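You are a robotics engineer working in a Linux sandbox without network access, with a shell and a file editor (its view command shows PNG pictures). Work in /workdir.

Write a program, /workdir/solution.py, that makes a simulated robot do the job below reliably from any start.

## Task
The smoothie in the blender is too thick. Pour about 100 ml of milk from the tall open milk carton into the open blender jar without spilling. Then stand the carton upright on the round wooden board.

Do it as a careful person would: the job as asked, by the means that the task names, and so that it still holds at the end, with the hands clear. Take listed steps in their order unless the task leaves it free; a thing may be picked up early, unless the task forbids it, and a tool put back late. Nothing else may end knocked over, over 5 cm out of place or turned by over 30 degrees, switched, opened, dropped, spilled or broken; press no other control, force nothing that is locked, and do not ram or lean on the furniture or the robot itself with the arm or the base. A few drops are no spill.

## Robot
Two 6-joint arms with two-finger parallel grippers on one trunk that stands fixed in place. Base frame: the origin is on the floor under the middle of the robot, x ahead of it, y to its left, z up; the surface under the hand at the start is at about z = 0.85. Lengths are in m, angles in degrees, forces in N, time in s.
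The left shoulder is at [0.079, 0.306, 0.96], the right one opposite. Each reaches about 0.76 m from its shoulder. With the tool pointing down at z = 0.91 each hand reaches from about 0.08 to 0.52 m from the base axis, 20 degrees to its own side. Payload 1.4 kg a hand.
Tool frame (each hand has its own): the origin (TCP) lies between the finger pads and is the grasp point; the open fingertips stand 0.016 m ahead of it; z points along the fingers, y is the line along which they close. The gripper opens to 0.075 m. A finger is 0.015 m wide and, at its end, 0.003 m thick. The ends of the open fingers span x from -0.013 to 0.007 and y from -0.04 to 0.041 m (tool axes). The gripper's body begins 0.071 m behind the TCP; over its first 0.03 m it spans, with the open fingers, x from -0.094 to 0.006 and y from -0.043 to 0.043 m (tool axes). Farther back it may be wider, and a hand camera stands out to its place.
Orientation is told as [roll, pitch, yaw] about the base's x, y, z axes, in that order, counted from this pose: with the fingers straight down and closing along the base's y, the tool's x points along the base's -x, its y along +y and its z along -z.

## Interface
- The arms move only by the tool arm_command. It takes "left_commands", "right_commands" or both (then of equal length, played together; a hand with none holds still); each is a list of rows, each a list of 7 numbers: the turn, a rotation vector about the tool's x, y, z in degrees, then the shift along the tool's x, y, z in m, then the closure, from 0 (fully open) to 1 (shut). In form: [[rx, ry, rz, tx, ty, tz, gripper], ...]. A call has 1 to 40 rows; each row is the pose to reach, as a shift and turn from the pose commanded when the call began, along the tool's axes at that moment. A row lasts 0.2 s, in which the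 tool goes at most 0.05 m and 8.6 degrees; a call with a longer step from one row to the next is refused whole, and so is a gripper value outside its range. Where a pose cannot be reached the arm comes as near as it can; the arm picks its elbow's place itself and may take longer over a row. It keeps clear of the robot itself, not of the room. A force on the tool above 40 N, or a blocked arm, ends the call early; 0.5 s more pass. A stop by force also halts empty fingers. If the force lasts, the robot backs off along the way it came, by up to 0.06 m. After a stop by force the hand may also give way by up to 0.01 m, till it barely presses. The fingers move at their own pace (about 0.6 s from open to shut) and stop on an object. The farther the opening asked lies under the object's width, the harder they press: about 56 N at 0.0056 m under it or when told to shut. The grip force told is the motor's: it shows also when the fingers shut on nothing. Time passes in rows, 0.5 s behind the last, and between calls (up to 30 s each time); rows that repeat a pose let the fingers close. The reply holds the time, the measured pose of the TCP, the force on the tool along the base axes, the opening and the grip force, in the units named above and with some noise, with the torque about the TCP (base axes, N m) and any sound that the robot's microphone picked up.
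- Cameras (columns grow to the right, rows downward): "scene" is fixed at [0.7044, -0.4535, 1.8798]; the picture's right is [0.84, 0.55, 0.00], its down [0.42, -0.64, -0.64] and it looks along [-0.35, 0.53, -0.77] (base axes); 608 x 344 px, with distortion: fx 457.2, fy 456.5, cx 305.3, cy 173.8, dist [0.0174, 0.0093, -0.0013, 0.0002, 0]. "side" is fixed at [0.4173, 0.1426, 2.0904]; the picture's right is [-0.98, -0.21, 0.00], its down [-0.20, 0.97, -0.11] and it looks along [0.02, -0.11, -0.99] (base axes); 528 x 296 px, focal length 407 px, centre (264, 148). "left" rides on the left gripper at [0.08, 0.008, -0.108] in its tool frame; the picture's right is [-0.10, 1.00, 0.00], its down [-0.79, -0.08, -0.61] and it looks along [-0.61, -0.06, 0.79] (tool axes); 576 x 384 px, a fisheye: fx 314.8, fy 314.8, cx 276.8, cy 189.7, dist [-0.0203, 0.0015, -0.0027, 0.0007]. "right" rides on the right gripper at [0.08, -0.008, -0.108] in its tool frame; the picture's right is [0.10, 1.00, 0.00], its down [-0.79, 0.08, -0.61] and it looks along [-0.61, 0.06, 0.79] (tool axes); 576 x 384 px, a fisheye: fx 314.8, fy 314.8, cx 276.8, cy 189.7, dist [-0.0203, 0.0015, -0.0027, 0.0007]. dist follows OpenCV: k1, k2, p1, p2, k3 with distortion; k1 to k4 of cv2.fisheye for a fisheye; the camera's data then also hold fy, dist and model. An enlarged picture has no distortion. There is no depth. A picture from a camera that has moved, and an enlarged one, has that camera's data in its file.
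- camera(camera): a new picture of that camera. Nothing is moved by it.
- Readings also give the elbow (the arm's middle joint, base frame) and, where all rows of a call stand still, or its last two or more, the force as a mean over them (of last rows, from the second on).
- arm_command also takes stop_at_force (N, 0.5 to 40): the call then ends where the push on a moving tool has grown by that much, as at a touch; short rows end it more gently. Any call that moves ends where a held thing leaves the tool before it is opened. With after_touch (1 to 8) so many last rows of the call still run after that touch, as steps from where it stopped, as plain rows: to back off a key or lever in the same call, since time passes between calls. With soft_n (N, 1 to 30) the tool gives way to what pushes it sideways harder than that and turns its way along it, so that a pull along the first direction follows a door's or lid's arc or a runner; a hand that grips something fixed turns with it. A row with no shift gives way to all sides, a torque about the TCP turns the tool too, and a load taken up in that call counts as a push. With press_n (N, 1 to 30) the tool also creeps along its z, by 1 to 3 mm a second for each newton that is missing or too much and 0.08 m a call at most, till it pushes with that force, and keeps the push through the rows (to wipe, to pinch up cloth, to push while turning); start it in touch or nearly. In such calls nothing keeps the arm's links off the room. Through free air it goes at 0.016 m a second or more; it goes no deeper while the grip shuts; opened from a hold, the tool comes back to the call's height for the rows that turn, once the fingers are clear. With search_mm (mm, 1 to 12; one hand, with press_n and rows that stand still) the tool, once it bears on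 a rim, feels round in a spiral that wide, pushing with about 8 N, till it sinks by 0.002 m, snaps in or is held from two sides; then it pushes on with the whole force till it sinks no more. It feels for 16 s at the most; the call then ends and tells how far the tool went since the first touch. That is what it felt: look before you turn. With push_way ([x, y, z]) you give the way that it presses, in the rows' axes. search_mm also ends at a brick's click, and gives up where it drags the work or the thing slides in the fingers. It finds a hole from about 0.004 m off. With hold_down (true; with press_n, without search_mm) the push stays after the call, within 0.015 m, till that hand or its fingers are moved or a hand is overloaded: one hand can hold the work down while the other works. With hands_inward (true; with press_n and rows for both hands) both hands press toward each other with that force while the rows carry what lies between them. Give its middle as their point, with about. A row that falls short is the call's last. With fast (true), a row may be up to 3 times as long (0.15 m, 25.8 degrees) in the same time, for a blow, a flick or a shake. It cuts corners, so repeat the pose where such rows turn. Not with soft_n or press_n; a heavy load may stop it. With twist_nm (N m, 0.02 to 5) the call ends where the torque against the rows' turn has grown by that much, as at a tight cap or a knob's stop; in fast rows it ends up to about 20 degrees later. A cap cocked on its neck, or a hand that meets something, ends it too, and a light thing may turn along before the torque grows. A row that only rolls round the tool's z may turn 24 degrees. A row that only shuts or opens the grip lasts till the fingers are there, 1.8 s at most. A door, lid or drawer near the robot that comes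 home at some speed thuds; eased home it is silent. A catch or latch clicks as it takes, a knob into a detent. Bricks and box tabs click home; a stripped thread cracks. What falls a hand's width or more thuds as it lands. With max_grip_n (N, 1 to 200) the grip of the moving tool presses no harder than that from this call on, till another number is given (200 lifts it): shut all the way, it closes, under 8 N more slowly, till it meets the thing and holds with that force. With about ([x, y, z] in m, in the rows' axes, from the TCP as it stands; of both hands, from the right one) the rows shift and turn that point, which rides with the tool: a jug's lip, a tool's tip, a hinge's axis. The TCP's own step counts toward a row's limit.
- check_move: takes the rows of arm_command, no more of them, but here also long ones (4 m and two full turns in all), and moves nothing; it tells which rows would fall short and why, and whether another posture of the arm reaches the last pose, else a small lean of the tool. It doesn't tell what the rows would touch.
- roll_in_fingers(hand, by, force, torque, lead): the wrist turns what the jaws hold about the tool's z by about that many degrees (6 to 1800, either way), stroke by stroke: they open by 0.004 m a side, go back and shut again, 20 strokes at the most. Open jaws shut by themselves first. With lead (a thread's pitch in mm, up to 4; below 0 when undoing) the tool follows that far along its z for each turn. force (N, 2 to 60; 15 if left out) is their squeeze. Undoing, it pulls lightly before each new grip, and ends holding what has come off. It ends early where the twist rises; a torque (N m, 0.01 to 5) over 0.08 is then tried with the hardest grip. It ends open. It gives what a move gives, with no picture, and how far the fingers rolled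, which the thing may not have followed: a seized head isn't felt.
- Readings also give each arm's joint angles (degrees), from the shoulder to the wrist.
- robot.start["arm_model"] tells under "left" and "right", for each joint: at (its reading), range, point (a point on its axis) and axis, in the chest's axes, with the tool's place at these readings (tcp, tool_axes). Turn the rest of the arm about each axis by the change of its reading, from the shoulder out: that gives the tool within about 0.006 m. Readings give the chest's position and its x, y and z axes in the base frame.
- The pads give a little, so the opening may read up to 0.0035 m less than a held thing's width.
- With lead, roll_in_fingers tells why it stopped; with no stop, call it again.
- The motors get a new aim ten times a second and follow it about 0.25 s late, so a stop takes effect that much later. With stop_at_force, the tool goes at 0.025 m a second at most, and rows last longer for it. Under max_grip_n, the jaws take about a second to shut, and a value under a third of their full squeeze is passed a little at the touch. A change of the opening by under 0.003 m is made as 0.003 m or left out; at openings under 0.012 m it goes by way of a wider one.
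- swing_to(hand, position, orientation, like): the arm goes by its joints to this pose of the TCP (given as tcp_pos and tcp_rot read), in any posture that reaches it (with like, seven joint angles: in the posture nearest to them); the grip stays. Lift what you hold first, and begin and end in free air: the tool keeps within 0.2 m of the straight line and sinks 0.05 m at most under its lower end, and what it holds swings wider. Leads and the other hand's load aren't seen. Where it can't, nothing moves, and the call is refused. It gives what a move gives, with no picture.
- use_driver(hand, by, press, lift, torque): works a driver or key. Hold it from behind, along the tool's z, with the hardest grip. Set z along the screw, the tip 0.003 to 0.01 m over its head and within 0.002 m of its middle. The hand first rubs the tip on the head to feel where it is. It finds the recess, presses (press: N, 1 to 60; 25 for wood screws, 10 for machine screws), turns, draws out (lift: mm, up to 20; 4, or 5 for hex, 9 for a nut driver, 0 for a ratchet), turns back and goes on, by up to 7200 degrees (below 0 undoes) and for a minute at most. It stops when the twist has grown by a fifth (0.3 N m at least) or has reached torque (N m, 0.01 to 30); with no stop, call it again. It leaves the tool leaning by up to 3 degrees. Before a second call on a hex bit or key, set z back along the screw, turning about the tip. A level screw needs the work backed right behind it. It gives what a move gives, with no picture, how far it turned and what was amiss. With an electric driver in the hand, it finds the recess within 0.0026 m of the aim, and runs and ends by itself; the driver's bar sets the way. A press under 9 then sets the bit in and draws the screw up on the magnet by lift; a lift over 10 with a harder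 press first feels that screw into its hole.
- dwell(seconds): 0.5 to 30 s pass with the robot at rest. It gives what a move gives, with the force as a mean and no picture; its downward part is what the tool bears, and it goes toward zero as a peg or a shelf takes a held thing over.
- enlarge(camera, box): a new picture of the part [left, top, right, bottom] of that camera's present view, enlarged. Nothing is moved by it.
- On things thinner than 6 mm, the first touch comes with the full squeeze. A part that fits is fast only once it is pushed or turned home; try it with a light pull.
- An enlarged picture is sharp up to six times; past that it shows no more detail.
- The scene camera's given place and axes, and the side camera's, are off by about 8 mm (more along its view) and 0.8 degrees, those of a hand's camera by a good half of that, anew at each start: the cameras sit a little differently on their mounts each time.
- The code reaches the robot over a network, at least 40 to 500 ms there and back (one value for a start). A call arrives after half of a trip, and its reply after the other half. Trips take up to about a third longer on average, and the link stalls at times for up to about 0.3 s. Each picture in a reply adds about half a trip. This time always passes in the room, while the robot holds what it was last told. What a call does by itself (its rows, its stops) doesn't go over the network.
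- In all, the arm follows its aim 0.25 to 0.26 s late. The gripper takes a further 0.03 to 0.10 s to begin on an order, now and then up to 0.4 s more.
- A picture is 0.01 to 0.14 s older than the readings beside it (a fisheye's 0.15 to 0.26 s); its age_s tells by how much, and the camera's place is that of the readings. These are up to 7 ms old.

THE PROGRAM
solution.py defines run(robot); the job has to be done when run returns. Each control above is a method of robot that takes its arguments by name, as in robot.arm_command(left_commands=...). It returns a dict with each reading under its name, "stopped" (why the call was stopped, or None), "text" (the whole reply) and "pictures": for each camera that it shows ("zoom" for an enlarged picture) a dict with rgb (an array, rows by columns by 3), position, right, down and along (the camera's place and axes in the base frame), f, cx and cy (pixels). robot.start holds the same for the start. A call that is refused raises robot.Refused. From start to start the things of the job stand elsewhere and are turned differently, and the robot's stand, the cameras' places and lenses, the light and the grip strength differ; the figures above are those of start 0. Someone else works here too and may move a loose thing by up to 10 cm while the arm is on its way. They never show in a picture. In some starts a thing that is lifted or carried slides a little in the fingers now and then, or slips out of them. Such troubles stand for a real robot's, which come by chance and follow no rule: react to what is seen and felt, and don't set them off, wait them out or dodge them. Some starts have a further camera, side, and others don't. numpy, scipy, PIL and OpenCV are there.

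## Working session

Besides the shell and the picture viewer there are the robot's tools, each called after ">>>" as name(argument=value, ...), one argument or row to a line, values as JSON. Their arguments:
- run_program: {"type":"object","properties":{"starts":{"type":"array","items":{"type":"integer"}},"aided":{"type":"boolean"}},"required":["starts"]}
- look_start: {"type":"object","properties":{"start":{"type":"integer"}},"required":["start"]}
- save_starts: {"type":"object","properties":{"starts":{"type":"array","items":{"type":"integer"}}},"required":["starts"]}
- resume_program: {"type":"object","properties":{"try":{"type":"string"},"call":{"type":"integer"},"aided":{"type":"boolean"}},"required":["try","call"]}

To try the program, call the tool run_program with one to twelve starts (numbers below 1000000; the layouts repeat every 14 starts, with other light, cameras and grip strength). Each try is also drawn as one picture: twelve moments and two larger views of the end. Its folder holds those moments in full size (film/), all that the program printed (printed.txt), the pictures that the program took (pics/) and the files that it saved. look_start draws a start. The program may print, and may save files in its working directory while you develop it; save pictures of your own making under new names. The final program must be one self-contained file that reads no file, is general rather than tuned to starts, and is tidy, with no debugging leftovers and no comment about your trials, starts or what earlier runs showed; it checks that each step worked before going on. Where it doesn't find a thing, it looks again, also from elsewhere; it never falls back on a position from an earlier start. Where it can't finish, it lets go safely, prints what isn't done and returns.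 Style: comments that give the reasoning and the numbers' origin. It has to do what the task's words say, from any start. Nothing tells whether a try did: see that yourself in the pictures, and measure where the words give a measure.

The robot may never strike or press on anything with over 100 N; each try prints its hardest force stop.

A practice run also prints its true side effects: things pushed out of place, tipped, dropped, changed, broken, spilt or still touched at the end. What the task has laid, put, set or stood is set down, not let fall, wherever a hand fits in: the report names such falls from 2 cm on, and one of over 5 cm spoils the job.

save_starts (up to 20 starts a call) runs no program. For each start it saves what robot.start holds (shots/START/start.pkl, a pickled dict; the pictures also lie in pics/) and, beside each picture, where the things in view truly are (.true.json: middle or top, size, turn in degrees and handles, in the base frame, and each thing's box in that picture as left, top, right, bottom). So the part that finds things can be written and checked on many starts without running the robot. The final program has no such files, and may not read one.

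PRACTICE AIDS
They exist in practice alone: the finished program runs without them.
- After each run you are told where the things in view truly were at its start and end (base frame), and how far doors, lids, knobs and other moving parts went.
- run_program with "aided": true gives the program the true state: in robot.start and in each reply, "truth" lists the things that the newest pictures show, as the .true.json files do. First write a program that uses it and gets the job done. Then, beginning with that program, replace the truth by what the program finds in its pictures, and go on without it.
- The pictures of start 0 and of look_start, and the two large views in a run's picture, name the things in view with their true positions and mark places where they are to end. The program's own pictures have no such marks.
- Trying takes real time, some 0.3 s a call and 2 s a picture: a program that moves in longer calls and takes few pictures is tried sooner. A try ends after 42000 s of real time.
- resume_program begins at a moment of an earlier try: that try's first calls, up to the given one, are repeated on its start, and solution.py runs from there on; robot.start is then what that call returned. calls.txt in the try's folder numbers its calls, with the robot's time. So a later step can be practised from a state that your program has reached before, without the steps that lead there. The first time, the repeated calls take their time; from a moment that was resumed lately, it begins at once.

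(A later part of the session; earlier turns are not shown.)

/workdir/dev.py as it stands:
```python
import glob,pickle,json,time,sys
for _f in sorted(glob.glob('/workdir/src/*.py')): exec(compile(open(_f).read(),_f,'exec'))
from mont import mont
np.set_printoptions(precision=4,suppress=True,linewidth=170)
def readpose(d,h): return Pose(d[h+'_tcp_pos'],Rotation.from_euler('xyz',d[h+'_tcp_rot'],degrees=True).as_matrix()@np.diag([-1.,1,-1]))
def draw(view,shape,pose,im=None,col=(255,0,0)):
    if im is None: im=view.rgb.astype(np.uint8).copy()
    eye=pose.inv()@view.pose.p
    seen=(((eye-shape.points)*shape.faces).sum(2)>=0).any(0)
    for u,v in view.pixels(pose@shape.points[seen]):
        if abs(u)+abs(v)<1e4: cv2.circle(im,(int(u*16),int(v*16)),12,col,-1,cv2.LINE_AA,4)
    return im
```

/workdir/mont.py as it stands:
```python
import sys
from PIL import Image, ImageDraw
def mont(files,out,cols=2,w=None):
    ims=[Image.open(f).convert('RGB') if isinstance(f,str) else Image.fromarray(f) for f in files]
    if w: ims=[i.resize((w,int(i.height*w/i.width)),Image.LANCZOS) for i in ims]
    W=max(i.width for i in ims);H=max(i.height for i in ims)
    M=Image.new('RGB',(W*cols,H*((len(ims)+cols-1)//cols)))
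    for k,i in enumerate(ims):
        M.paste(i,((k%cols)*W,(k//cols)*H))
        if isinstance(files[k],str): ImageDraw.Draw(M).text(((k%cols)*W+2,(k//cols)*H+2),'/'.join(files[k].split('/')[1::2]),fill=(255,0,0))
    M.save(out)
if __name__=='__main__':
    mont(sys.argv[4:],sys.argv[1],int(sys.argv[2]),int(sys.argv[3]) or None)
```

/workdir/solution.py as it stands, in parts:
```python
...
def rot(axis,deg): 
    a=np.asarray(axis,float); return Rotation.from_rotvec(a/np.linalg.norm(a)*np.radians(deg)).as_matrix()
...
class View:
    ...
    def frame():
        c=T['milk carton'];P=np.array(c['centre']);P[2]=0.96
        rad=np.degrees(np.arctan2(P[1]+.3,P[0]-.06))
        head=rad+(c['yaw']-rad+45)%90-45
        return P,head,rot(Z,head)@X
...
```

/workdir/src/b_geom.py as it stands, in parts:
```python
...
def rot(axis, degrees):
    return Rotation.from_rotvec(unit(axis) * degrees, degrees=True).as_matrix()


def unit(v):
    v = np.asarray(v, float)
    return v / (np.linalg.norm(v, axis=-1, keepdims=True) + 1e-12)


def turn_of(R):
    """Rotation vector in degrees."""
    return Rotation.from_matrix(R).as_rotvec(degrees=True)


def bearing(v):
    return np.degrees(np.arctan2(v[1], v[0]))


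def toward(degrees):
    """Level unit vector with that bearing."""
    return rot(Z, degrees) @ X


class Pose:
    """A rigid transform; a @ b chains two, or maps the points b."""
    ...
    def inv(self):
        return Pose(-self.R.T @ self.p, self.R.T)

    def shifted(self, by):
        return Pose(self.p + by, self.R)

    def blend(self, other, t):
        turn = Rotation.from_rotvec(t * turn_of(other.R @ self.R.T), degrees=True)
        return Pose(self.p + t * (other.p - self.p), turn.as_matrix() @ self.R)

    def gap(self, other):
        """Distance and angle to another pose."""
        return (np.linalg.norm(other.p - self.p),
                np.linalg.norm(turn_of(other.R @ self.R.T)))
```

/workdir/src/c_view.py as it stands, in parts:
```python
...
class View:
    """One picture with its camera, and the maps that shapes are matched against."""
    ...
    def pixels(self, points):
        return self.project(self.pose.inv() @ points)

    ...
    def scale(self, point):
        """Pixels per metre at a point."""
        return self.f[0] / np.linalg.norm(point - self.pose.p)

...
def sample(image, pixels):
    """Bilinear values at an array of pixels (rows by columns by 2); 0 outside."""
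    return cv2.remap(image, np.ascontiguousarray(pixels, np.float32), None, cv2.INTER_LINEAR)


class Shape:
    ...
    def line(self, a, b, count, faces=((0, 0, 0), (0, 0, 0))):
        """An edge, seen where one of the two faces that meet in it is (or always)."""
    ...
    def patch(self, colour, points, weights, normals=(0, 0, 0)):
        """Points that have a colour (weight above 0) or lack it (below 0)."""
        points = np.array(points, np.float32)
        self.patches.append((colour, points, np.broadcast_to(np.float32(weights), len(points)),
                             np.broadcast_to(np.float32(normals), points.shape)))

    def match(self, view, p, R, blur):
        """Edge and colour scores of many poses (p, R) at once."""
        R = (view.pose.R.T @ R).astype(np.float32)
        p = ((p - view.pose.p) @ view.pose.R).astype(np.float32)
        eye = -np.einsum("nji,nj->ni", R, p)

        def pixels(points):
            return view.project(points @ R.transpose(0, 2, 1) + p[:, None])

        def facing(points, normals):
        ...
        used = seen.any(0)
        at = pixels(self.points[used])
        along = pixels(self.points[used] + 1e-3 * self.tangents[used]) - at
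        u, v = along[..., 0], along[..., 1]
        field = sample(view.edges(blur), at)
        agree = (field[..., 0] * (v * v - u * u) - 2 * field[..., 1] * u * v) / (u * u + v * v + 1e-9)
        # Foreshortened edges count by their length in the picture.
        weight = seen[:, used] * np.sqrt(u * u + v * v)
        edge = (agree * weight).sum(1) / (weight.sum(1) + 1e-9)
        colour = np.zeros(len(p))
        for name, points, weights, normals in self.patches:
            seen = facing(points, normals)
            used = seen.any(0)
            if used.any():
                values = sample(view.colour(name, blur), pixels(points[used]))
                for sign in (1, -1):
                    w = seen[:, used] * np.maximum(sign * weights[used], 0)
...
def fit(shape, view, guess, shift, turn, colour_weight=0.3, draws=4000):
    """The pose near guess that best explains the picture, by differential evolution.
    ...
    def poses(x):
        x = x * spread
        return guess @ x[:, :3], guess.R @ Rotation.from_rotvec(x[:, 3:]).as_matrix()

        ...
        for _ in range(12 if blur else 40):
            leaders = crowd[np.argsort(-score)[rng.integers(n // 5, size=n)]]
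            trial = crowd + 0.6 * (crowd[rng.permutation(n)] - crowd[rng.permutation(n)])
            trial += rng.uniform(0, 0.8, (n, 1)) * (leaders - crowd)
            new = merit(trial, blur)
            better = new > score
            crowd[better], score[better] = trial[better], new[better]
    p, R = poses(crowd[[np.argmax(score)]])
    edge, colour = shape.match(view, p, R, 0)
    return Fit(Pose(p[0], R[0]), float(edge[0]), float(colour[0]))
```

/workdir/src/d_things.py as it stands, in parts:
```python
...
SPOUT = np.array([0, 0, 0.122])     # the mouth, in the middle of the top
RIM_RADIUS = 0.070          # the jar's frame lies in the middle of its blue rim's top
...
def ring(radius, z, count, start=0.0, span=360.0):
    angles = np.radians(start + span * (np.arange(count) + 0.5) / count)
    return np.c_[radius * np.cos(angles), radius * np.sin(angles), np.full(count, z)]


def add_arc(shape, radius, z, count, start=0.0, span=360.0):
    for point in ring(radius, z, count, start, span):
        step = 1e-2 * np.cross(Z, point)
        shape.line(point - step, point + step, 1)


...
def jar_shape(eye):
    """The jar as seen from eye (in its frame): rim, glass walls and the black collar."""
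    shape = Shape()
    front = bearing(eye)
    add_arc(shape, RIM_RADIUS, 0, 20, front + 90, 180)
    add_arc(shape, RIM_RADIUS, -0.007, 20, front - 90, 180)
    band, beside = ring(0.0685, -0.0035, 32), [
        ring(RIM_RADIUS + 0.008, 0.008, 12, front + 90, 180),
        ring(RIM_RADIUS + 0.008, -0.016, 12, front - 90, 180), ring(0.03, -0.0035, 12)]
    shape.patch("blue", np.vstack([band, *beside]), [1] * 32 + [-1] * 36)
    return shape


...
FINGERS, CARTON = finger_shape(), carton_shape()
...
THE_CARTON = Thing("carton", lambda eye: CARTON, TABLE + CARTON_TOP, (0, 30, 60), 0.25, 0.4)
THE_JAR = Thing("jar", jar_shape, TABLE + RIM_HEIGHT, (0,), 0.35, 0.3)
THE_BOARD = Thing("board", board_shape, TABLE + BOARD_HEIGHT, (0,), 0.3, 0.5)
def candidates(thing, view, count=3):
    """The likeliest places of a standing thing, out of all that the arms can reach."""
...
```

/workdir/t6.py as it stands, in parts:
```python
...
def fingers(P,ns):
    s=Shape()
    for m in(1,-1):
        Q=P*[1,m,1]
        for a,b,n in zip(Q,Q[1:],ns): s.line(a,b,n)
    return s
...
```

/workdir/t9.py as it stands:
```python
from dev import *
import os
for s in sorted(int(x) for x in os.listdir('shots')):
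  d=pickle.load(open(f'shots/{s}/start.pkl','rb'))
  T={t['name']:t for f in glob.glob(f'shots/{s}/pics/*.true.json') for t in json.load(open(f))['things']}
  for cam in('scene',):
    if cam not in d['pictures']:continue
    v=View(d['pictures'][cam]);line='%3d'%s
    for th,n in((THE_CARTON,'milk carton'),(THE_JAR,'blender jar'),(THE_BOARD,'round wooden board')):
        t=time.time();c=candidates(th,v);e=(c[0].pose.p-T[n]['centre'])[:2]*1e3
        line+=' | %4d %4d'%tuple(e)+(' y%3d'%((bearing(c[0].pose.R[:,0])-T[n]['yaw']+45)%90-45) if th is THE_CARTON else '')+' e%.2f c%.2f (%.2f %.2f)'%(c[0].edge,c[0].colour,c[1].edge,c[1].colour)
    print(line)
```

```bash
cd /workdir && export OMP_NUM_THREADS=1 && python3 - <<'E'
import re
s=open('src/d_things.py').read()
s=s.replace("""    add_arc(shape, RIM_RADIUS, 0, 20, front + 90, 180)
    add_arc(shape, RIM_RADIUS, -0.007, 20, front - 90, 180)
""","""    add_arc(shape, RIM_RADIUS, 0, 32)
    for radius, z in ((RIM_RADIUS, -0.0075), (0.047, -0.160), (0.054, -0.171), (0.055, -0.193)):
        add_arc(shape, radius, z, 14, front - 80, 160)
""")
s=s.replace("""    band, beside = ring(0.0685, -0.0035, 32), [
        ring(RIM_RADIUS + 0.008, 0.008, 12, front + 90, 180),
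        ring(RIM_RADIUS + 0.008, -0.016, 12, front - 90, 180), ring(0.03, -0.0035, 12)]
    shape.patch("blue", np.vstack([band, *beside]), [1] * 32 + [-1] * 36)
""","""    for side in (toward(front + 85), toward(front - 85)):
        shape.line(0.055 * side - 0.173 * Z, 0.055 * side - 0.191 * Z, 4)
    band = ring(0.0685, -0.0035, 32)
    beside = [ring(RIM_RADIUS + 0.008, 0.02, 16), ring(0.06, -0.03, 16)]
    shape.patch("blue", np.vstack([band, *beside]), [1] * 32 + [-1] * 32)
""")
open('src/d_things.py','w').write(s)
s=open('src/c_view.py').read()
s=s.replace("def match(self, view, p, R, blur):\n        \"\"\"Edge and colour scores of many poses (p, R) at once.\"\"\"","def match(self, view, p, R, blur, fair=False):\n        \"\"\"Edge and colour scores of many poses (p, R) at once.\n\n        With fair, what lies outside the picture or behind the gripper doesn't count.\"\"\"")
s=s.replace("""        edge = (agree""","""        if fair:
            weight = weight * (sample(view.clear, at) + 0.05)
        edge = (agree""")
s=s.replace("edge, colour = shape.match(view, p, R, 0)","edge, colour = shape.match(view, p, R, 0, fair=True)")
open('src/c_view.py','w').write(s)
E
cat > src/e_arm.py <<'E'
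# ---------------------------------------------------------------- the arms

class Trouble(Exception):
    """A step didn't work."""


TOOL_DOWN = np.diag([-1.0, 1, -1])                          # orientation [0, 0, 0]
TOOL_LEVEL = np.array([[0, 0, 1.0], [0, 1, 0], [-1, 0, 0]])   # fingers ahead, camera below
JOINT_LOW = np.array([-148, -88, 2, -88, 2, -118.0])
JOINT_HIGH = np.array([173, 118, 175, 88, 178, 118.0])
ROW_TIME = 0.2
FULL_OPENING = 0.075


def tool_axes(heading, pitch):
    """Fingers toward heading and pitched down, closing level."""
    return rot(Z, heading) @ rot(Y, pitch) @ TOOL_LEVEL


def eased(count):
    """Fractions of a move that start and end gently."""
    t = np.arange(1, count + 1) / count
    return t * t * (3 - 2 * t)


class Arm:
    """One arm: kinematics, moves and its hand camera.

    read is the tool's pose by the motors; aim is the commanded one, from which
    the rows of a call count. The soft joints keep the two apart."""

    def __init__(self, robot, hand):
        self.robot, self.hand = robot, hand
        self.sign = 1 if hand == "right" else -1
        self.base = np.array([0.06, -0.3 * self.sign, 0.96])
        self.take(robot.start)
        self.aim = self.read
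        self.closure = 0.0
        self.told_mount = self.true_mount = None

    def take(self, reply):
        def value(name):
            return reply[f"{self.hand}_{name}"]
        turn = Rotation.from_euler("xyz", value("tcp_rot"), degrees=True).as_matrix()
        self.read = Pose(value("tcp_pos"), turn @ TOOL_DOWN)
        self.width = value("grip_width")
        self.force = np.array(value("contact_force"))
        self.time = reply["time_s"]

    # Link lengths are those of robot.start["arm_model"].
    def pose_at(self, q):
        s = self.sign
        pose = Pose(self.base)
        for R, link in ((rot(Z, s * q[0]), (0.02, 0, 0)), (rot(Y, q[1]), (0, 0, 0.264)),
                        (rot(Y, q[2] - 90), (0.245, 0, 0.06)), (rot(Y, q[3]), (0.074, 0, 0)),
                        (rot(Z, s * (90 - q[4])) @ rot(X, s * q[5]), (0.1664, 0, -0.044))):
            pose = pose @ Pose(R=R) @ Pose(link)
        return pose @ Pose(R=TOOL_LEVEL)

    def joints(self, pose):
        """The six joint angles for a pose with the elbow up, or None if out of reach."""
        wrist = pose @ (-0.044, 0, -0.1664) - self.base
        heading = bearing(wrist)
        pitch, yaw, roll = Rotation.from_matrix(
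            rot(Z, -heading) @ pose.R @ TOOL_LEVEL.T).as_euler("YZX")
        out = np.hypot(*wrist[:2]) - 0.02 - 0.074 * np.cos(pitch)
        up = wrist[2] + 0.074 * np.sin(pitch)
        upper, fore = 0.264, np.hypot(0.245, 0.06)
        cosine = (out ** 2 + up ** 2 - upper ** 2 - fore ** 2) / (2 * upper * fore)
        if abs(cosine) > 0.998:
            return None
        bend = np.arccos(cosine)
        shoulder = np.arctan2(out, up) - np.arctan2(fore * np.sin(bend), upper + fore * cosine)
        elbow = bend + np.arctan2(0.06, 0.245)
        rest = [shoulder, elbow, pitch - shoulder - elbow + np.pi / 2,
                np.pi / 2 - self.sign * yaw, self.sign * roll]
        return np.r_[self.sign * heading, np.degrees(rest)]

    def room(self, pose):
        """Degrees left to the nearest joint's end; below 0 the pose can't be taken."""
        q = self.joints(pose)
        return -90.0 if q is None else min((q - JOINT_LOW).min(), (JOINT_HIGH - q).min())

    def rows(self, poses):
        steps = [self.aim.inv() @ pose for pose in poses]
        return {f"{self.hand}_commands":
                [[*turn_of(s.R).tolist(), *s.p.tolist(), float(self.closure)] for s in steps]}

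    def play(self, poses, **options):
        """Run through poses, one a row."""
        if min(self.room(pose) for pose in poses) < -0.5:
            raise Trouble(f"the {self.hand} arm can't reach {poses[-1].p.round(2)}")
        for first in range(0, len(poses), 40):
            part = poses[first:first + 40]
            reply = self.robot.arm_command(**self.rows(part), **options)
            self.take(reply)
            short = [key for key in reply if key.startswith(f"{self.hand} hand")]
            if reply["stopped"] or short:
                self.aim = self.read
                raise Trouble(f"the {self.hand} arm stopped: {reply['stopped'] or reply[short[0]]}")
            self.aim = part[-1]

    def timed(self, path, speed, spin):
        """Rows along path(t), t from 0 to 1, within a speed (m/s) and a spin (degrees/s)."""
        marks = [path(t) for t in np.linspace(0, 1, 13)]
        gaps = np.array([a.gap(b) for a, b in zip(marks, marks[1:])])
        # An eased move peaks at 1.5 times its mean pace.
        seconds = 1.5 * 12 * (gaps / (speed, spin)).max()
        return [path(t) for t in eased(int(seconds / ROW_TIME) + 1)]

    def move(self, goal, speed=0.15, spin=30, rest=0, **options):
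        """Straight to goal."""
        start = self.aim
        self.play(self.timed(lambda t: start.blend(goal, t), speed, spin) + [goal] * rest, **options)

    def swing(self, goal, speed=0.2, spin=36):
        """To goal by the joints, which stays within reach all the way."""
        a, b = self.joints(self.aim), self.joints(goal)
        if a is None or self.room(goal) < 0:
            raise Trouble(f"the {self.hand} arm can't reach {goal.p.round(2)}")
        self.play(self.timed(lambda t: self.pose_at(a + t * (b - a)), speed, spin) + [goal])

    def offset_for_sag(self, goal):
        """The aim that brings the reading to goal if the arm trails as it does now."""
        return Pose(goal.p + self.aim.p - self.read.p, self.aim.R @ self.read.R.T @ goal.R)

    def steer(self, goal, within=(0.002, 1.0), tries=3, **options):
        """Move until the reading, not merely the aim, is at goal."""
        for _ in range(tries):
            self.move(self.offset_for_sag(goal), rest=1, **options)
            if np.all(np.less(self.read.gap(goal), within)):
                break

    def grip(self, closure, **options):
        self.closure = closure
        self.play([self.aim] * 7, **options)

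    def calibrate(self, picture):
        """Find how the camera truly sits on the hand, from the open fingers in its picture."""
        view = View(picture)
        found = fit(FINGERS, view, self.read, 0.004, 0.4)
        self.told_mount = self.read.inv() @ view.pose
        self.true_mount = found.pose.inv() @ view.pose
        return found.edge

    def look(self, box=None):
        """A picture from the hand camera, enlarged to box if one is given."""
        if box is None:
            view = View(self.robot.camera(camera=self.hand)["pictures"][self.hand])
        else:
            view = View(self.robot.enlarge(camera=self.hand, box=box)["pictures"]["zoom"])
        self.read = view.pose @ self.told_mount.inv()
        view.pose = self.read @ self.true_mount
        for outline in GRIPPER_OUTLINES:
            closed = np.vstack([outline, outline[:1]])
            points = np.vstack([np.linspace(a, b, 8) for a, b in zip(closed, closed[1:])])
            polygon = view.pixels(self.read @ points).round().astype(np.int32)
            cv2.fillPoly(view.clear, [polygon], 0)
            cv2.polylines(view.clear, [polygon], True, 0, int(view.f[0] / 45))
        return view


# What the fingers and the gripper's body hide from the hand camera, in the tool frame.
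_FINGER = np.array([[5, 72, -55], [5, 47, -13], [5, 41.5, 16], [7.5, 37.5, 12.5], [-4, 37.5, 12],
                    [-18, 37.5, -4], [-60, 37.5, -70]]) / 1000
GRIPPER_OUTLINES = [_FINGER, _FINGER * [1, -1, 1],
                    np.array([[5, 70, -58], [5, -70, -58], [5, -70, -105], [5, 70, -105]]) / 1000]


E
cat > src/f_job.py <<'E'
# ---------------------------------------------------------------- the job

GRASP_PITCH = 12
GRIP_FORCE = 30
# The tool's pose in the frame of the held carton, whose x points away from the hand.
GRASP = Pose((0, 0, 0), tool_axes(0, GRASP_PITCH))
BETWEEN_FINGERS = [150, 0, 410, 310]


def box_around(view, point, radius):
    centre, half = view.pixels(point), radius * view.scale(point)
    return np.clip([centre - half, centre + half], 0, view.size).astype(int).ravel().tolist()


class Job:
    def __init__(self, robot):
        self.robot = robot
        self.arm, self.eye = Arm(robot, "right"), Arm(robot, "left")

    def rise(self, arm, carton):
        start = arm.aim
        goal = np.r_[start.p[:2], 1.13]
        if carton is not None and abs(goal[1] - carton.p[1]) < 0.15:
            goal[1] = carton.p[1] + 0.15 * np.sign(goal[1] - carton.p[1])

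        def path(t):
            p = start.p + (goal - start.p) * (1, min(1, 2 * t), t)
            heading = bearing(p - arm.base) * min(1, 2 * t)
            for pitch in np.arange(90, 20, -1.0):
                pose = Pose(p, tool_axes(heading, pitch))
                if arm.room(pose) > 1.5:
                    break
            return pose
        for pose in (path(0.5), path(1)):
            arm.swing(pose)

    def park(self, arm):
        heading = arm.sign * 10
        arm.swing(Pose(arm.base + 0.18 * toward(heading) + 0.19 * Z, tool_axes(heading, 55)))

    def facing(self, carton):
        radial = bearing(carton.p - self.arm.base)
        quarters = round((radial - bearing(carton.R[:, 0])) / 90)
        return carton @ Pose(R=rot(Z, 90 * quarters))

    def grasp(self, carton):
        arm = self.arm
        carton = self.facing(carton)
        arm.swing(carton @ Pose((-0.165, 0, 0.065), tool_axes(0, 42)))
        view = arm.look()
        f = fit(CARTON, view, carton, 0.02, 3.5, draws=12000); dbg('far', view, CARTON, f, carton)
        carton = f.pose
        for back, up, pitch, loose in ((0.09, 0.03, 22, 1), (0.065, 0, GRASP_PITCH, 0), (0.03, 0, GRASP_PITCH, 0), (0, 0, GRASP_PITCH, 0)):
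            stand = Pose((-back, 0, up), tool_axes(0, pitch))
            for attempt in range(4):
                arm.steer(carton @ stand, tries=1, speed=0.1 if back > 0.05 else 0.05)
                view = arm.look(BETWEEN_FINGERS)
                f = fit(CARTON, view, carton, (0.004, 0.004, 0.004 * loose), (1, 1, 0.7 * loose)); dbg('near', view, CARTON, f, carton)
                carton = f.pose
                miss = carton.inv() @ arm.read @ stand.inv()
                at = carton.inv() @ arm.read.p - stand.p
                print('   miss', back, at * 1e3, turn_of(miss.R))
                if back > 0.08 or (abs(at[1]) < 0.0015 and np.abs(turn_of(miss.R)[[0, 2]]).max() < 1.5):
                    break
        arm.grip(1.0, max_grip_n=GRIP_FORCE)
        print('width', arm.width)
        view = arm.look(BETWEEN_FINGERS)
        f = fit(CARTON, view, carton, (0.004, 0.004, 0), (1, 1, 0)); dbg('held', view, CARTON, f, carton)
        self.held = arm.read.inv() @ f.pose


E
cat > exp1.py <<'E'
import pickle
np.set_printoptions(precision=3,suppress=True,linewidth=170)
REC=[]
def dbg(tag,view,shape,f,guess):
    d=guess.inv()@f.pose
    print(len(REC),tag,'e%.2f c%.2f'%(f.edge,f.colour),(d.p*1e3).round(1),turn_of(d.R).round(1))
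    im=view.rgb.astype(np.uint8).copy();im[view.clear==0]//=2
    eye=f.pose.inv()@view.pose.p
    seen=(((eye-shape.points)*shape.faces).sum(2)>=0).any(0)
    for u,v in view.pixels(f.pose@shape.points[seen]):
        if abs(u)+abs(v)<1e4: cv2.circle(im,(int(u*16),int(v*16)),12,(255,0,0),-1,cv2.LINE_AA,4)
    cv2.imwrite('d%03d_%s.jpg'%(len(REC),tag),im[...,::-1]);REC.append(tag)
_take=Arm.take
def take(self,r):
    _take(self,r)
    if hasattr(self,'aim'):print('      t',r['time_s'],self.hand,self.read.p,'F',self.force,r[self.hand+'_torque'],'w',self.width,r[self.hand+'_gripper_force'],[(k,r[k]) for k in r if 'sound' in k])
Arm.take=take
def run(robot):
  try:
    job=Job(robot);a,b=job.arm,job.eye
    for arm in(a,b):print('cal',arm.calibrate(robot.start['pictures'][arm.hand]))
    print(robot.check_move(right_commands=[[0,0,0,0,0,-.05,0],[0,0,0,0,0,-.3,0],[0,0,0,0.3,0,-.1,0]]));print(robot.check_move(right_commands=[[0,0,0,0,0,-.01,0]]))
    v=View(robot.start['pictures']['scene'])
    carton,jar,board=[candidates(t,v)[0].pose for t in(THE_CARTON,THE_JAR,THE_BOARD)]
    carton=Pose([*carton.p[:2],.961],rot(Z,bearing(carton.R[:,0])));jar=Pose([*jar.p[:2],1.162])
    for arm in(a,b):job.rise(arm,carton if arm is a else None);job.park(arm)
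    b.swing(Pose([*(jar.p+0.25*toward(130))[:2],1.10],tool_axes(-50,27)))
    v=b.look();S=jar_shape(v.pose.p-jar.p);f=fit(S,v,jar,0.025,(3,3,0),draws=12000);dbg('jar',v,S,f,jar)
    v=b.look([170,0,390,290]);g=fit(S,v,f.pose,0.003,(1,1,0));dbg('jar',v,S,g,f.pose)
    fix=jar@g.pose.inv()
    job.grasp(carton);held=job.held
    a.move(a.aim.shifted(0.06*Z),0.06);print('sag',a.read.p-a.aim.p,turn_of(a.read.R@a.aim.R.T))
    view = a.look(BETWEEN_FINGERS);G=a.read@held
    f = fit(CARTON, view, G, (0.004, 0.004, 0), (1, 1, 0)); dbg('lifted', view, CARTON, f, G)
    az=bearing(jar.p-a.base)+72;d=toward(az)
    def want(tilt):
        back,up,spin=[np.interp(tilt,[0,30,55,75,95],k) for k in([.19,.10,.03,.02,.02],[.11,.10,.085,.07,.06],[0,-5,-10,-10,-10])]
        R=rot(Z,az)@rot(Y,tilt)@rot(Z,spin-90)
        return Pose(jar.p-back*d+up*Z-R@SPOUT,R)
    a.move(a.aim.shifted(0.13*Z),0.1)
    warp=Pose();out=[]
    for tilt in [0,25,40]+list(np.arange(46,89,3)):
        a.steer(warp.inv()@want(tilt)@held.inv(),tries=1,speed=0.08,spin=20)
        for k in range(1 if tilt<60 else 2):
            v=b.look([170,0,390,290]);v.pose=fix@v.pose;G=warp@a.read@held
            if k==0:
                f=fit(CARTON,v,G,*((0.025,4) if tilt==0 else (0.008,2.5)),draws=12000 if tilt==0 else 3000);dbg('pour',v,CARTON,f,G)
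                if tilt<47:warp=f.pose@(a.read@held).inv()
                print('TILT',tilt,'seen %.1f read %.1f'%(np.degrees(np.arccos(f.pose.R[2,2])),np.degrees(np.arccos(G.R[2,2]))),'spout',f.pose@SPOUT-jar.p,'sag',a.read.p-a.aim.p)
                if tilt>=60:a.take(robot.dwell(seconds=2))
            out.append(dict(tilt=tilt,t=a.time,p=v.pose.p,R=v.pose.R,f=v.f,c=v.centre,rgb=v.rgb.astype(np.uint8),jar=jar.p,cp=f.pose.p,cR=f.pose.R))
    for tilt in(55,30,0):a.steer(warp.inv()@want(tilt)@held.inv(),tries=1,speed=0.08,spin=25)
    b.look([170,0,390,290])
    pickle.dump(out,open('rec.pkl','wb'))
  except Trouble as e: print('TROUBLE',e)
  print('\n'*2000)
E
cat src/*.py exp1.py > solution.py; python3 t9.py | cut -d'|' -f3 | head -20 | paste - - 
```

```text
    8    4 e0.61 c0.74 (0.27 0.15) 	   -9   10 e0.60 c0.75 (0.25 0.15) 
   -6   -5 e0.52 c0.48 (0.23 0.17) 	   15  -15 e0.50 c0.62 (0.15 0.16) 
    4   10 e0.50 c0.48 (0.11 0.27) 	   25  -16 e0.54 c0.67 (0.14 0.19) 
   12  -10 e0.52 c0.70 (0.22 0.20) 	  -13   15 e0.55 c0.48 (0.17 0.24) 
    6   -7 e0.47 c0.65 (0.22 0.14) 	   -7   -3 e0.60 c0.65 (0.20 0.20) 
  -16   -8 e0.55 c0.62 (0.11 0.25) 	    1    1 e0.55 c0.69 (0.29 0.23) 
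   10    9 e0.54 c0.62 (0.18 0.21) 	    0   -1 e0.56 c0.68 (0.25 0.22) 
  -15   16 e0.60 c0.77 (0.36 0.07) 	  -11   -8 e0.58 c0.83 (0.36 0.14) 
   -2   -4 e0.54 c0.57 (0.18 0.21) 	   -4   -2 e0.55 c0.58 (0.20 0.16) 
   18  -13 e0.60 c0.68 (0.25 0.15) 	   -1   -7 e0.61 c0.65 (0.36 0.11) 
```

>>> run_program(
  starts=[5],
  aided=true,
)

```text
start 5: the program ran to its end; ended at 43 s after 32 calls; force stops 0; side effects: milk carton is still touched; picture: runs/006_start5/film.png
truly, at the start (base frame, m): milk carton middle [0.481, -0.135, 0.966], turned -130.0 degrees; blender jar middle [0.637, -0.03, 1.068], turned -90.0 degrees; round wooden board middle [0.41, 0.15, 0.865], turned -90.0 degrees; blender speed dial middle [0.567, -0.079, 0.89], turned to 0.0 degrees (shut 0.0, open 100.0); tall glass middle [0.59, 0.38, 0.918], turned -90.0 degrees; plastic milk jug middle [0.611, 0.255, 0.925], turned 120.0 degrees; top drawer middle [0.508, 0.55, 0.728], slid to 0.0 (shut 0.0, open 0.475); blender base middle [0.638, -0.031, 0.919], turned -90.0 degrees; blender cord middle [0.648, -0.582, 0.863]; spoon middle [0.62, 0.48, 0.859], turned 4.0 degrees; tall glass middle [0.71, 0.35, 0.918], turned -90.0 degrees; right cupboard door middle [0.309, -0.349, 0.481], turned to 0.0 degrees (shut 0.0, open 108.0); second drawer middle [0.508, 0.55, 0.596], slid to 0.0 (shut 0.0, open 0.475); microwave door middle [0.801, -0.431, 0.984], turned to 0.0 degrees (shut 0.0, open 100.0)
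truly, at the end (base frame, m): milk carton middle [0.678, -0.234, 1.116], turned -173.0 degrees; blender jar middle [0.637, -0.03, 1.068], turned -90.0 degrees; round wooden board middle [0.41, 0.15, 0.865], turned -90.0 degrees; plastic milk jug middle [0.611, 0.255, 0.925], turned 120.0 degrees; microwave door middle [0.801, -0.431, 0.984], turned to 0.0 degrees (shut 0.0, open 100.0); blender base middle [0.638, -0.031, 0.919], turned -90.0 degrees; blender speed dial middle [0.567, -0.079, 0.89], turned to 0.0 degrees (shut 0.0, open 100.0); tall glass middle [0.59, 0.38, 0.918], turned -90.0 degrees; lid middle [0.82, -0.07, 0.855], turned -90.0 degrees; tall glass middle [0.71, 0.35, 0.918], turned -90.0 degrees; tall glass middle [0.78, 0.255, 0.918], turned -90.0 degrees; food processor dial middle [0.94, -0.079, 0.923], turned to 0.0 degrees (shut 0.0, open 60.0); pulse button middle [0.971, -0.073, 0.976], slid to -0.0 (shut 0.0, open 0.003); microwave turntable middle [0.944, -0.44, 0.898], turned to 0.0 degrees (shut 0.0, open 90.0); blender cord middle [0.648, -0.582, 0.863]; microwave power dial middle [0.773, -0.651, 1.034], turned to 180.0 degrees (shut 0.0, open 180.0)
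truly, parts that move: blender speed dial turns from 0 (shut) to 100 (open) degrees: 0 at the start, 0 to 0 on the way, 0 at the end; top drawer slides from 0 (shut) to 475 (open) mm: 0 at the start, 0 to 0 on the way, 0 at the end; right cupboard door turns from 0 (shut) to 108 (open) degrees: 0 at the start, 0 to 0 on the way, 0 at the end; second drawer slides from 0 (shut) to 475 (open) mm: 0 at the start, 0 to 0 on the way, 0 at the end; microwave door turns from 0 (shut) to 100 (open) degrees: 0 at the start, 0 to 0 on the way, 0 at the end; food processor dial turns from 0 (shut) to 60 (open) degrees: 0 at the start, 0 to 0 on the way, 0 at the end; pulse button slides from 0 (shut) to 3 (open) mm: -0 at the start, -0 to -0 on the way, -0 at the end; microwave turntable turns from 0 (shut) to 90 (open) degrees: 0 at the start, 0 to 0 on the way, 0 at the end
g [-0.013 -0.008 -0.056] [-2.628  9.463 -1.721]
10 lifted e0.49 c0.00 [ 2.5 -0.5  0. ] [-0.2 -1.9  0. ]
      t 38.1 right [ 0.481 -0.133  1.089] F [ -1.1  -0.1 -11.3] [0.0, -0.25, 0.07] w 0.0656 29.4 []
      t 43.3 right [ 0.676 -0.233  1.124] F [ -7.7  -0.9 -11.1] [-0.06, -0.16, -0.01] w 0.0656 29.3 []
11 pour e0.38 c0.17 [ -9.2  43.1 -36.3] [-1.4 -3.3  6.3]
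TILT 0 seen 0.1 read 3.4 spout [-0.001 -0.141  0.049] sag [-0.004 -0.    -0.09 ]
TROUBLE the right arm can't reach [ 0.7  -0.26  1.28]
```

```bash
cd /workdir && grep -v '^$' runs/006_start5/printed.txt | grep -v "^      t [12]\?[0-9]\." | cut -c1-420; python3 mont.py pics/a.png 4 330 runs/006_start5/d00[1234]*.jpg runs/006_start5/d00[89]*.jpg runs/006_start5/d01*.jpg
```

```text
cal 0.7069317102432251
cal 0.7172478437423706
{'stopped': None, 'text': 'right hand would fall short: row 2, 3 (row 2: joint 4 at its end (1 is at the shoulder); short by 0.174 m and 0.0 degrees; no clear posture reaches the last pose from here)', 'right hand would fall short': 'row 2, 3 (row 2: joint 4 at its end (1 is at the shoulder); short by 0.174 m and 0.0 degrees; no clear posture reaches the last pose from here)', 'truth': [{'name': 'milk carton', 'centr
{'stopped': None, 'text': 'every row is in reach', 'every row is in reach': '', 'truth': [{'name': 'milk carton', 'centre': [0.481, -0.135, 0.966], 'size': [0.069, 0.069, 0.233], 'yaw': -130.0, 'tilt': 0, 'foot_top_z': [0.85, 1.083]}, {'name': 'blender jar', 'centre': [0.637, -0.03, 1.068], 'size': [0.14, 0.14, 0.188], 'yaw': -90.0, 'tilt': 0, 'foot_top_z': [0.974, 1.162]}, {'name': 'round wooden board', 'centre': [0
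0 jar e0.57 c0.79 [-27.2  25.2   8.5] [-3.  -0.2  0. ]
1 jar e0.44 c0.79 [1.5 0.4 0.6] [ 0.4  0.4 -0. ]
2 far e0.49 c1.00 [-8.  28.6 -6.6] [-5.3 -1.2  2.7]
3 near e0.56 c1.00 [5.3 1.  7.3] [-1.4 -0.3 -1. ]
   miss 0.09 [-5.731 -3.854 -7.735] [0.654 0.376 0.65 ]
4 near e0.63 c0.00 [3.6 3.  0. ] [0.3 0.2 0. ]
   miss 0.065 [-3.532 -3.816  2.309] [-0.586 -0.58  -0.006]
5 near e0.64 c0.00 [-0.3  0.3  0. ] [-0.   0.1 -0. ]
   miss 0.065 [ 0.388  1.974 -0.214] [ 0.325 -0.504  0.561]
6 near e0.61 c0.00 [-0.4 -0.5  0. ] [-0.   0.1 -0. ]
   miss 0.065 [ 0.383  1.303 -0.672] [ 0.258 -0.492  0.226]
7 near e0.60 c0.00 [0.9 1.  0. ] [ 0.2 -1.1 -0. ]
   miss 0.03 [-3.74   0.543 -3.058] [ 0.039  1.874 -0.261]
      t 30.6 right [ 0.482 -0.129  0.962] F [-3.  -0.7  1.2] [-0.01, 0.01, 0.05] w 0.075 0.1 []
8 near e0.62 c0.00 [0.9 1.  0. ] [-0.1  0.5 -0. ]
   miss 0 [-1.171 -0.749  0.05 ] [ 0.219 -0.25   0.052]
      t 33.0 right [ 0.483 -0.129  0.962] F [-3.5 -1.5  1.8] [0.04, 0.06, 0.04] w 0.0668 26.8 []
width 0.0668
9 held e0.60 c0.00 [2.2 0.  0. ] [-0.2 -0.5 -0. ]
      t 35.3 right [ 0.472 -0.135  0.967] F [  0.7  -0.3 -11.4] [-0.02, -0.29, 0.07] w 0.066 26.9 []
sag [-0.013 -0.008 -0.056] [-2.628  9.463 -1.721]
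10 lifted e0.49 c0.00 [ 2.5 -0.5  0. ] [-0.2 -1.9  0. ]
      t 38.1 right [ 0.481 -0.133  1.089] F [ -1.1  -0.1 -11.3] [0.0, -0.25, 0.07] w 0.0656 29.4 []
      t 43.3 right [ 0.676 -0.233  1.124] F [ -7.7  -0.9 -11.1] [-0.06, -0.16, -0.01] w 0.0656 29.3 []
11 pour e0.38 c0.17 [ -9.2  43.1 -36.3] [-1.4 -3.3  6.3]
TILT 0 seen 0.1 read 3.4 spout [-0.001 -0.141  0.049] sag [-0.004 -0.    -0.09 ]
TROUBLE the right arm can't reach [ 0.7  -0.26  1.28]
```

View /workdir/pics/a.png

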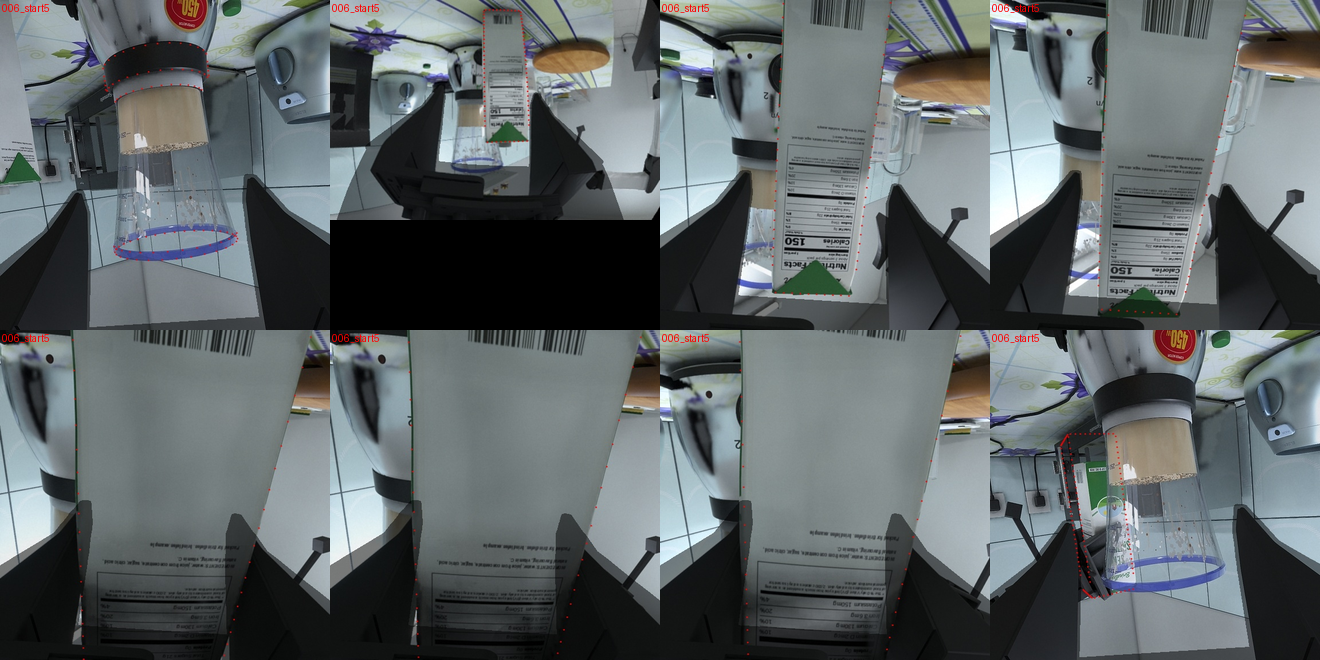

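```bash
cd /workdir && export OMP_NUM_THREADS=1 && python3 - <<'E'
s=open('src/b_geom.py').read()
s=s.replace("return Rotation.from_rotvec(unit(axis) * degrees, degrees=True).as_matrix()","return cv2.Rodrigues(unit(axis) * np.radians(degrees))[0]")
open('src/b_geom.py','w').write(s)
s=open('src/e_arm.py').read()
a=s.index("    # Link lengths");b=s.index("    def joints(")
s=s[:a]+'''    def chain(self, q):
        """The tool's pose and each joint's (point, axis). Lengths are from arm_model."""
        s = self.sign
        pose, hinges = Pose(self.base), []
        for axis, angle, link in (
                (s * Z, q[0], (0.02, 0, 0)), (Y, q[1], (0, 0, 0.264)),
                (Y, q[2] - 90, (0.245, 0, 0.06)), (Y, q[3], (0.074, 0, 0)),
                (-s * Z, q[4] - 90, (0, 0, 0)), (s * X, q[5], (0.1664, 0, -0.044))):
            hinges.append((pose.p, pose.R @ axis))
            pose = pose @ Pose(R=rot(axis, angle)) @ Pose(link)
        return pose @ Pose(R=TOOL_LEVEL), hinges

    def sag(self, q):
        """Degrees that each joint yields to one kilogram between the fingers."""
        tool, hinges = self.chain(q)
        torques = [axis @ np.cross(tool.p - point, -9.81 * Z) for point, axis in hinges]
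        return np.degrees(torques / JOINT_STIFFNESS)

'''+s[b:]
s=s.replace("ROW_TIME = 0.2\n","JOINT_STIFFNESS = np.array([80, 80, 80, 10, 10, 10.0])     # N m/rad, from the sag under load\nROW_TIME = 0.2\n")
a=s.index("    def rows(");b=s.index("    def calibrate(")
s=s[:a]+'''    def rows(self, aims):
        steps = [self.aim.inv() @ pose for pose in aims]
        return {f"{self.hand}_commands":
                [[*turn_of(s.R).tolist(), *s.p.tolist(), float(self.closure)] for s in steps]}

    def play(self, aims, **options):
        """Command these poses, one a row."""
        for first in range(0, len(aims), 40):
            part = aims[first:first + 40]
            reply = self.robot.arm_command(**self.rows(part), **options)
            self.take(reply)
            short = [reply[key] for key in reply if key.startswith(f"{self.hand} hand")]
            if reply["stopped"] or short:
                self.aim = self.goal = self.read
                raise Trouble(f"the {self.hand} arm stopped: {reply['stopped'] or short[0]}")
            self.aim = part[-1]

    def follow(self, path, speed, spin, rest=1, load=None, trim=None):
        """Lead the reading along path(t), t from 0 to 1, within speed (m/s) and spin (deg/s).

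        The aim is set off against the sag, which passes over to that of a new load
        (kg) and trim (degrees a joint) on the way."""
        load = self.load if load is None else load
        trim = self.trim if trim is None else trim

        def aim(t):
            q = self.joints(path(t))
            if q is None:
                raise Trouble(f"the {self.hand} arm can't reach {path(t).p.round(2)}")
            q += self.trim + t * (trim - self.trim) - (self.load + t * (load - self.load)) * self.sag(q)
            return self.chain(np.clip(q, AIM_LOW, JOINT_HIGH - 1))[0]

        marks = [self.aim] + [aim(t) for t in np.linspace(0, 1, 13)[1:]]
        gaps = np.array([a.gap(b) for a, b in zip(marks, marks[1:])])
        seconds = 1.5 * 12 * (gaps / (speed, spin)).max()   # an eased move peaks at 1.5 times its mean
        aims = [aim(t) for t in eased(int(seconds / ROW_TIME) + 1)]
        self.play(aims + aims[-1:] * rest)
        self.goal, self.load, self.trim = path(1), load, trim

    def move(self, goal, speed=0.15, spin=30, **options):
        """Straight to goal."""
        start = self.goal
        self.follow(lambda t: start.blend(goal, t), speed, spin, **options)

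    def swing(self, goal):
        """To goal by the joints, which stays within reach all the way."""
        a, b = self.joints(self.goal), self.joints(goal)
        if a is None or self.room(goal) < 0:
            raise Trouble(f"the {self.hand} arm can't reach {goal.p.round(2)}")
        self.follow(lambda t: self.chain(a + t * (b - a))[0], 0.2, 36, trim=np.zeros(6))

    def steer(self, goal, **options):
        """Straight to goal, making up for what the joints' friction holds back now."""
        behind = self.joints(self.goal) - self.q
        self.move(goal, trim=np.clip(self.trim + 0.8 * behind, -4, 4), **options)

    def weigh(self):
        """Kilograms in the hand, by the sag; friction leaves it about 0.1 uncertain."""
        sag = self.sag(self.q)
        return sag @ (self.q - self.joints(self.aim)) / (sag @ sag)

    def grip(self, closure, **options):
        self.closure = closure
        self.play([self.aim] * 7, **options)

'''+s[b:]
s=s.replace("        self.aim = self.read\n        self.closure = 0.0\n","        self.aim = self.goal = self.read\n        self.closure, self.load, self.trim = 0.0, 0.0, np.zeros(6)\n")
s=s.replace('''        self.width = value''','''        self.q = np.delete(value("joint angles"), 2)
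        self.width = value''')
s=s.replace("JOINT_STIFFNESS =","AIM_LOW = np.array([-147, -87, 19, -87, 3, -117.0])         # the elbow is straight at 14\nJOINT_STIFFNESS =",1)
open('src/e_arm.py','w').write(s)
s=open('src/f_job.py').read()
s=s.replace("tries=1, ","").replace("start = arm.aim","start = arm.goal")
open('src/f_job.py','w').write(s)
s=open('exp1.py').read()
a=s.index("def run(");open('dbg.py','w').write(s[:a].replace("[(k,r[k]) for k in r if 'sound' in k])","[(k,r[k]) for k in r if 'sound' in k or 'hear' in k])")+'''_play=Arm.play
def play(self,aims,**k):
    _play(self,aims,**k)
    if self.closure>0:print('      Q',self.q,'dq',(self.q-self.joints(self.aim)).round(1),'sag/kg',self.sag(self.q).round(1),'kg %.3f'%self.weigh())
Arm.play=play
''')
open('exp1.py','w').write('''def run(robot):
  try:
    job=Job(robot);a,b=job.arm,job.eye
    for arm in(a,b):print('cal',arm.calibrate(robot.start['pictures'][arm.hand]))
    sv=View(robot.start['pictures']['scene'])
    carton,jar,board=[candidates(t,sv)[0].pose for t in(THE_CARTON,THE_JAR,THE_BOARD)]
    carton=Pose([*carton.p[:2],.961],rot(Z,bearing(carton.R[:,0])));jar=Pose([*jar.p[:2],1.162])
    for arm in(a,b):job.rise(arm,carton if arm is a else None);job.park(arm)
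    b.swing(Pose([*(jar.p+0.25*toward(130))[:2],1.13],tool_axes(-50,31)))
    v=b.look();S=jar_shape(v.pose.p-jar.p);f=fit(S,v,jar,0.025,(3,3,0),draws=12000);dbg('jar',v,S,f,jar)
    v=b.look([170,0,390,290]);g=fit(S,v,f.pose,0.003,(1,1,0));dbg('jar',v,S,g,f.pose)
    fix=jar@g.pose.inv()
    v=View(robot.enlarge(camera='scene',box=box_around(sv,jar.p-0.08*Z,0.15))['pictures']['zoom']);S=jar_shape(v.pose.p-jar.p)
    g=fit(S,v,jar,0.008,(.5,.5,0));dbg('sjar',v,S,g,jar);sfix=Pose(jar.p-g.pose.p)
    job.grasp(carton);held=job.held
    a.move(a.goal.shifted(0.03*Z),0.06,load=0.7)
    a.move(a.goal.shifted(0.03*Z),0.06,load=a.weigh())
    a.move(a.goal.shifted(-0.02*Z),0.06)
    az=bearing(jar.p-a.base)+72;d=toward(az)
    def want(tilt):
        back,up,spin=[np.interp(tilt,[0,30,45,55,75,95],k) for k in([.19,.10,.045,.03,.02,.02],[.11,.10,.09,.085,.07,.06],[0,-5,-10,-10,-10,-10])]
        R=rot(Z,az)@rot(Y,tilt)@rot(Z,spin-90)
        return Pose(jar.p-back*d+up*Z-R@SPOUT,R)
    a.move(a.goal.shifted(0.10*Z),0.1)
    warp=Pose();out=[]
    for tilt in [0,30,42]+list(np.arange(48,85,3)):
        (a.steer if 0<tilt<47 else a.move)(warp.inv()@want(tilt)@held.inv(),speed=0.08,spin=20)
        if tilt<47:
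            G=warp@a.read@held
            v=View(robot.enlarge(camera='scene',box=box_around(sv,G.p,0.16))['pictures']['zoom']);v.pose=sfix@v.pose
            f=fit(CARTON,v,G,*((0.02,4) if tilt==0 else (0.008,2.5)),draws=12000);dbg('spour',v,CARTON,f,G)
            warp=f.pose@(a.read@held).inv()
            print('seen',f.pose.p-jar.p,'true',[np.array(t['centre'])-[.637,-.03,1.162] for t in robot.camera(camera='scene')['truth'] if t['name']=='milk carton'])
        for k in range(1 if tilt<60 else 2):
            v=b.look([170,0,390,290]);v.pose=fix@v.pose;G=warp@a.read@held
            if k==0:
                f=fit(CARTON,v,G,0.01,2.5);dbg('pour',v,CARTON,f,G)
                r=robot.dwell(seconds=2 if tilt>=60 else .5);a.take(r)
                print('TILT',tilt,'seen %.1f read %.1f'%(np.degrees(np.arccos(f.pose.R[2,2])),np.degrees(np.arccos(G.R[2,2]))),'c',f.pose.p-jar.p,[(np.array(t['centre'])-[.637,-.03,1.162],t.get('tilt')) for t in r['truth'] if t['name']=='milk carton'])
            out.append(dict(tilt=tilt,t=a.time,p=v.pose.p,R=v.pose.R,f=v.f,c=v.centre,rgb=v.rgb.astype(np.uint8),jar=jar.p,cp=f.pose.p,cR=f.pose.R))
    print([t for t in r['truth'] if t['name'] in('milk carton','blender jar')])
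    for tilt in(55,30,0):a.move(warp.inv()@want(tilt)@held.inv(),speed=0.08,spin=25)
    b.look([170,0,390,290])
    pickle.dump(out,open('rec.pkl','wb'))
  except Trouble as e: print('TROUBLE',e)
  print('\\n'*2000)
''')
E
cat src/*.py dbg.py exp1.py > solution.py
python3 - <<'E'
from dev import *
class Rb: start=pickle.load(open('shots/5/start.pkl','rb'))
a=Arm(Rb,'right');print(a.chain(a.q)[0].p,a.read.p)
aim=Pose([.485,-.127,1.023],tool_axes(52,12));rd=Pose([.472,-.135,.967],Rotation.from_rotvec([-2.628,9.463,-1.721],degrees=True).as_matrix()@aim.R)
print(a.joints(rd)-a.joints(aim),a.sag(a.joints(rd)))
E
```

```text
[ 0.3979 -0.3015  0.8841] [ 0.3978 -0.3012  0.8843]
[-0.1646  3.0423  2.6973  4.4467  1.8626 -0.6568] [ 0.      2.8971  2.7082  9.3489  2.5062 -0.2457]
```

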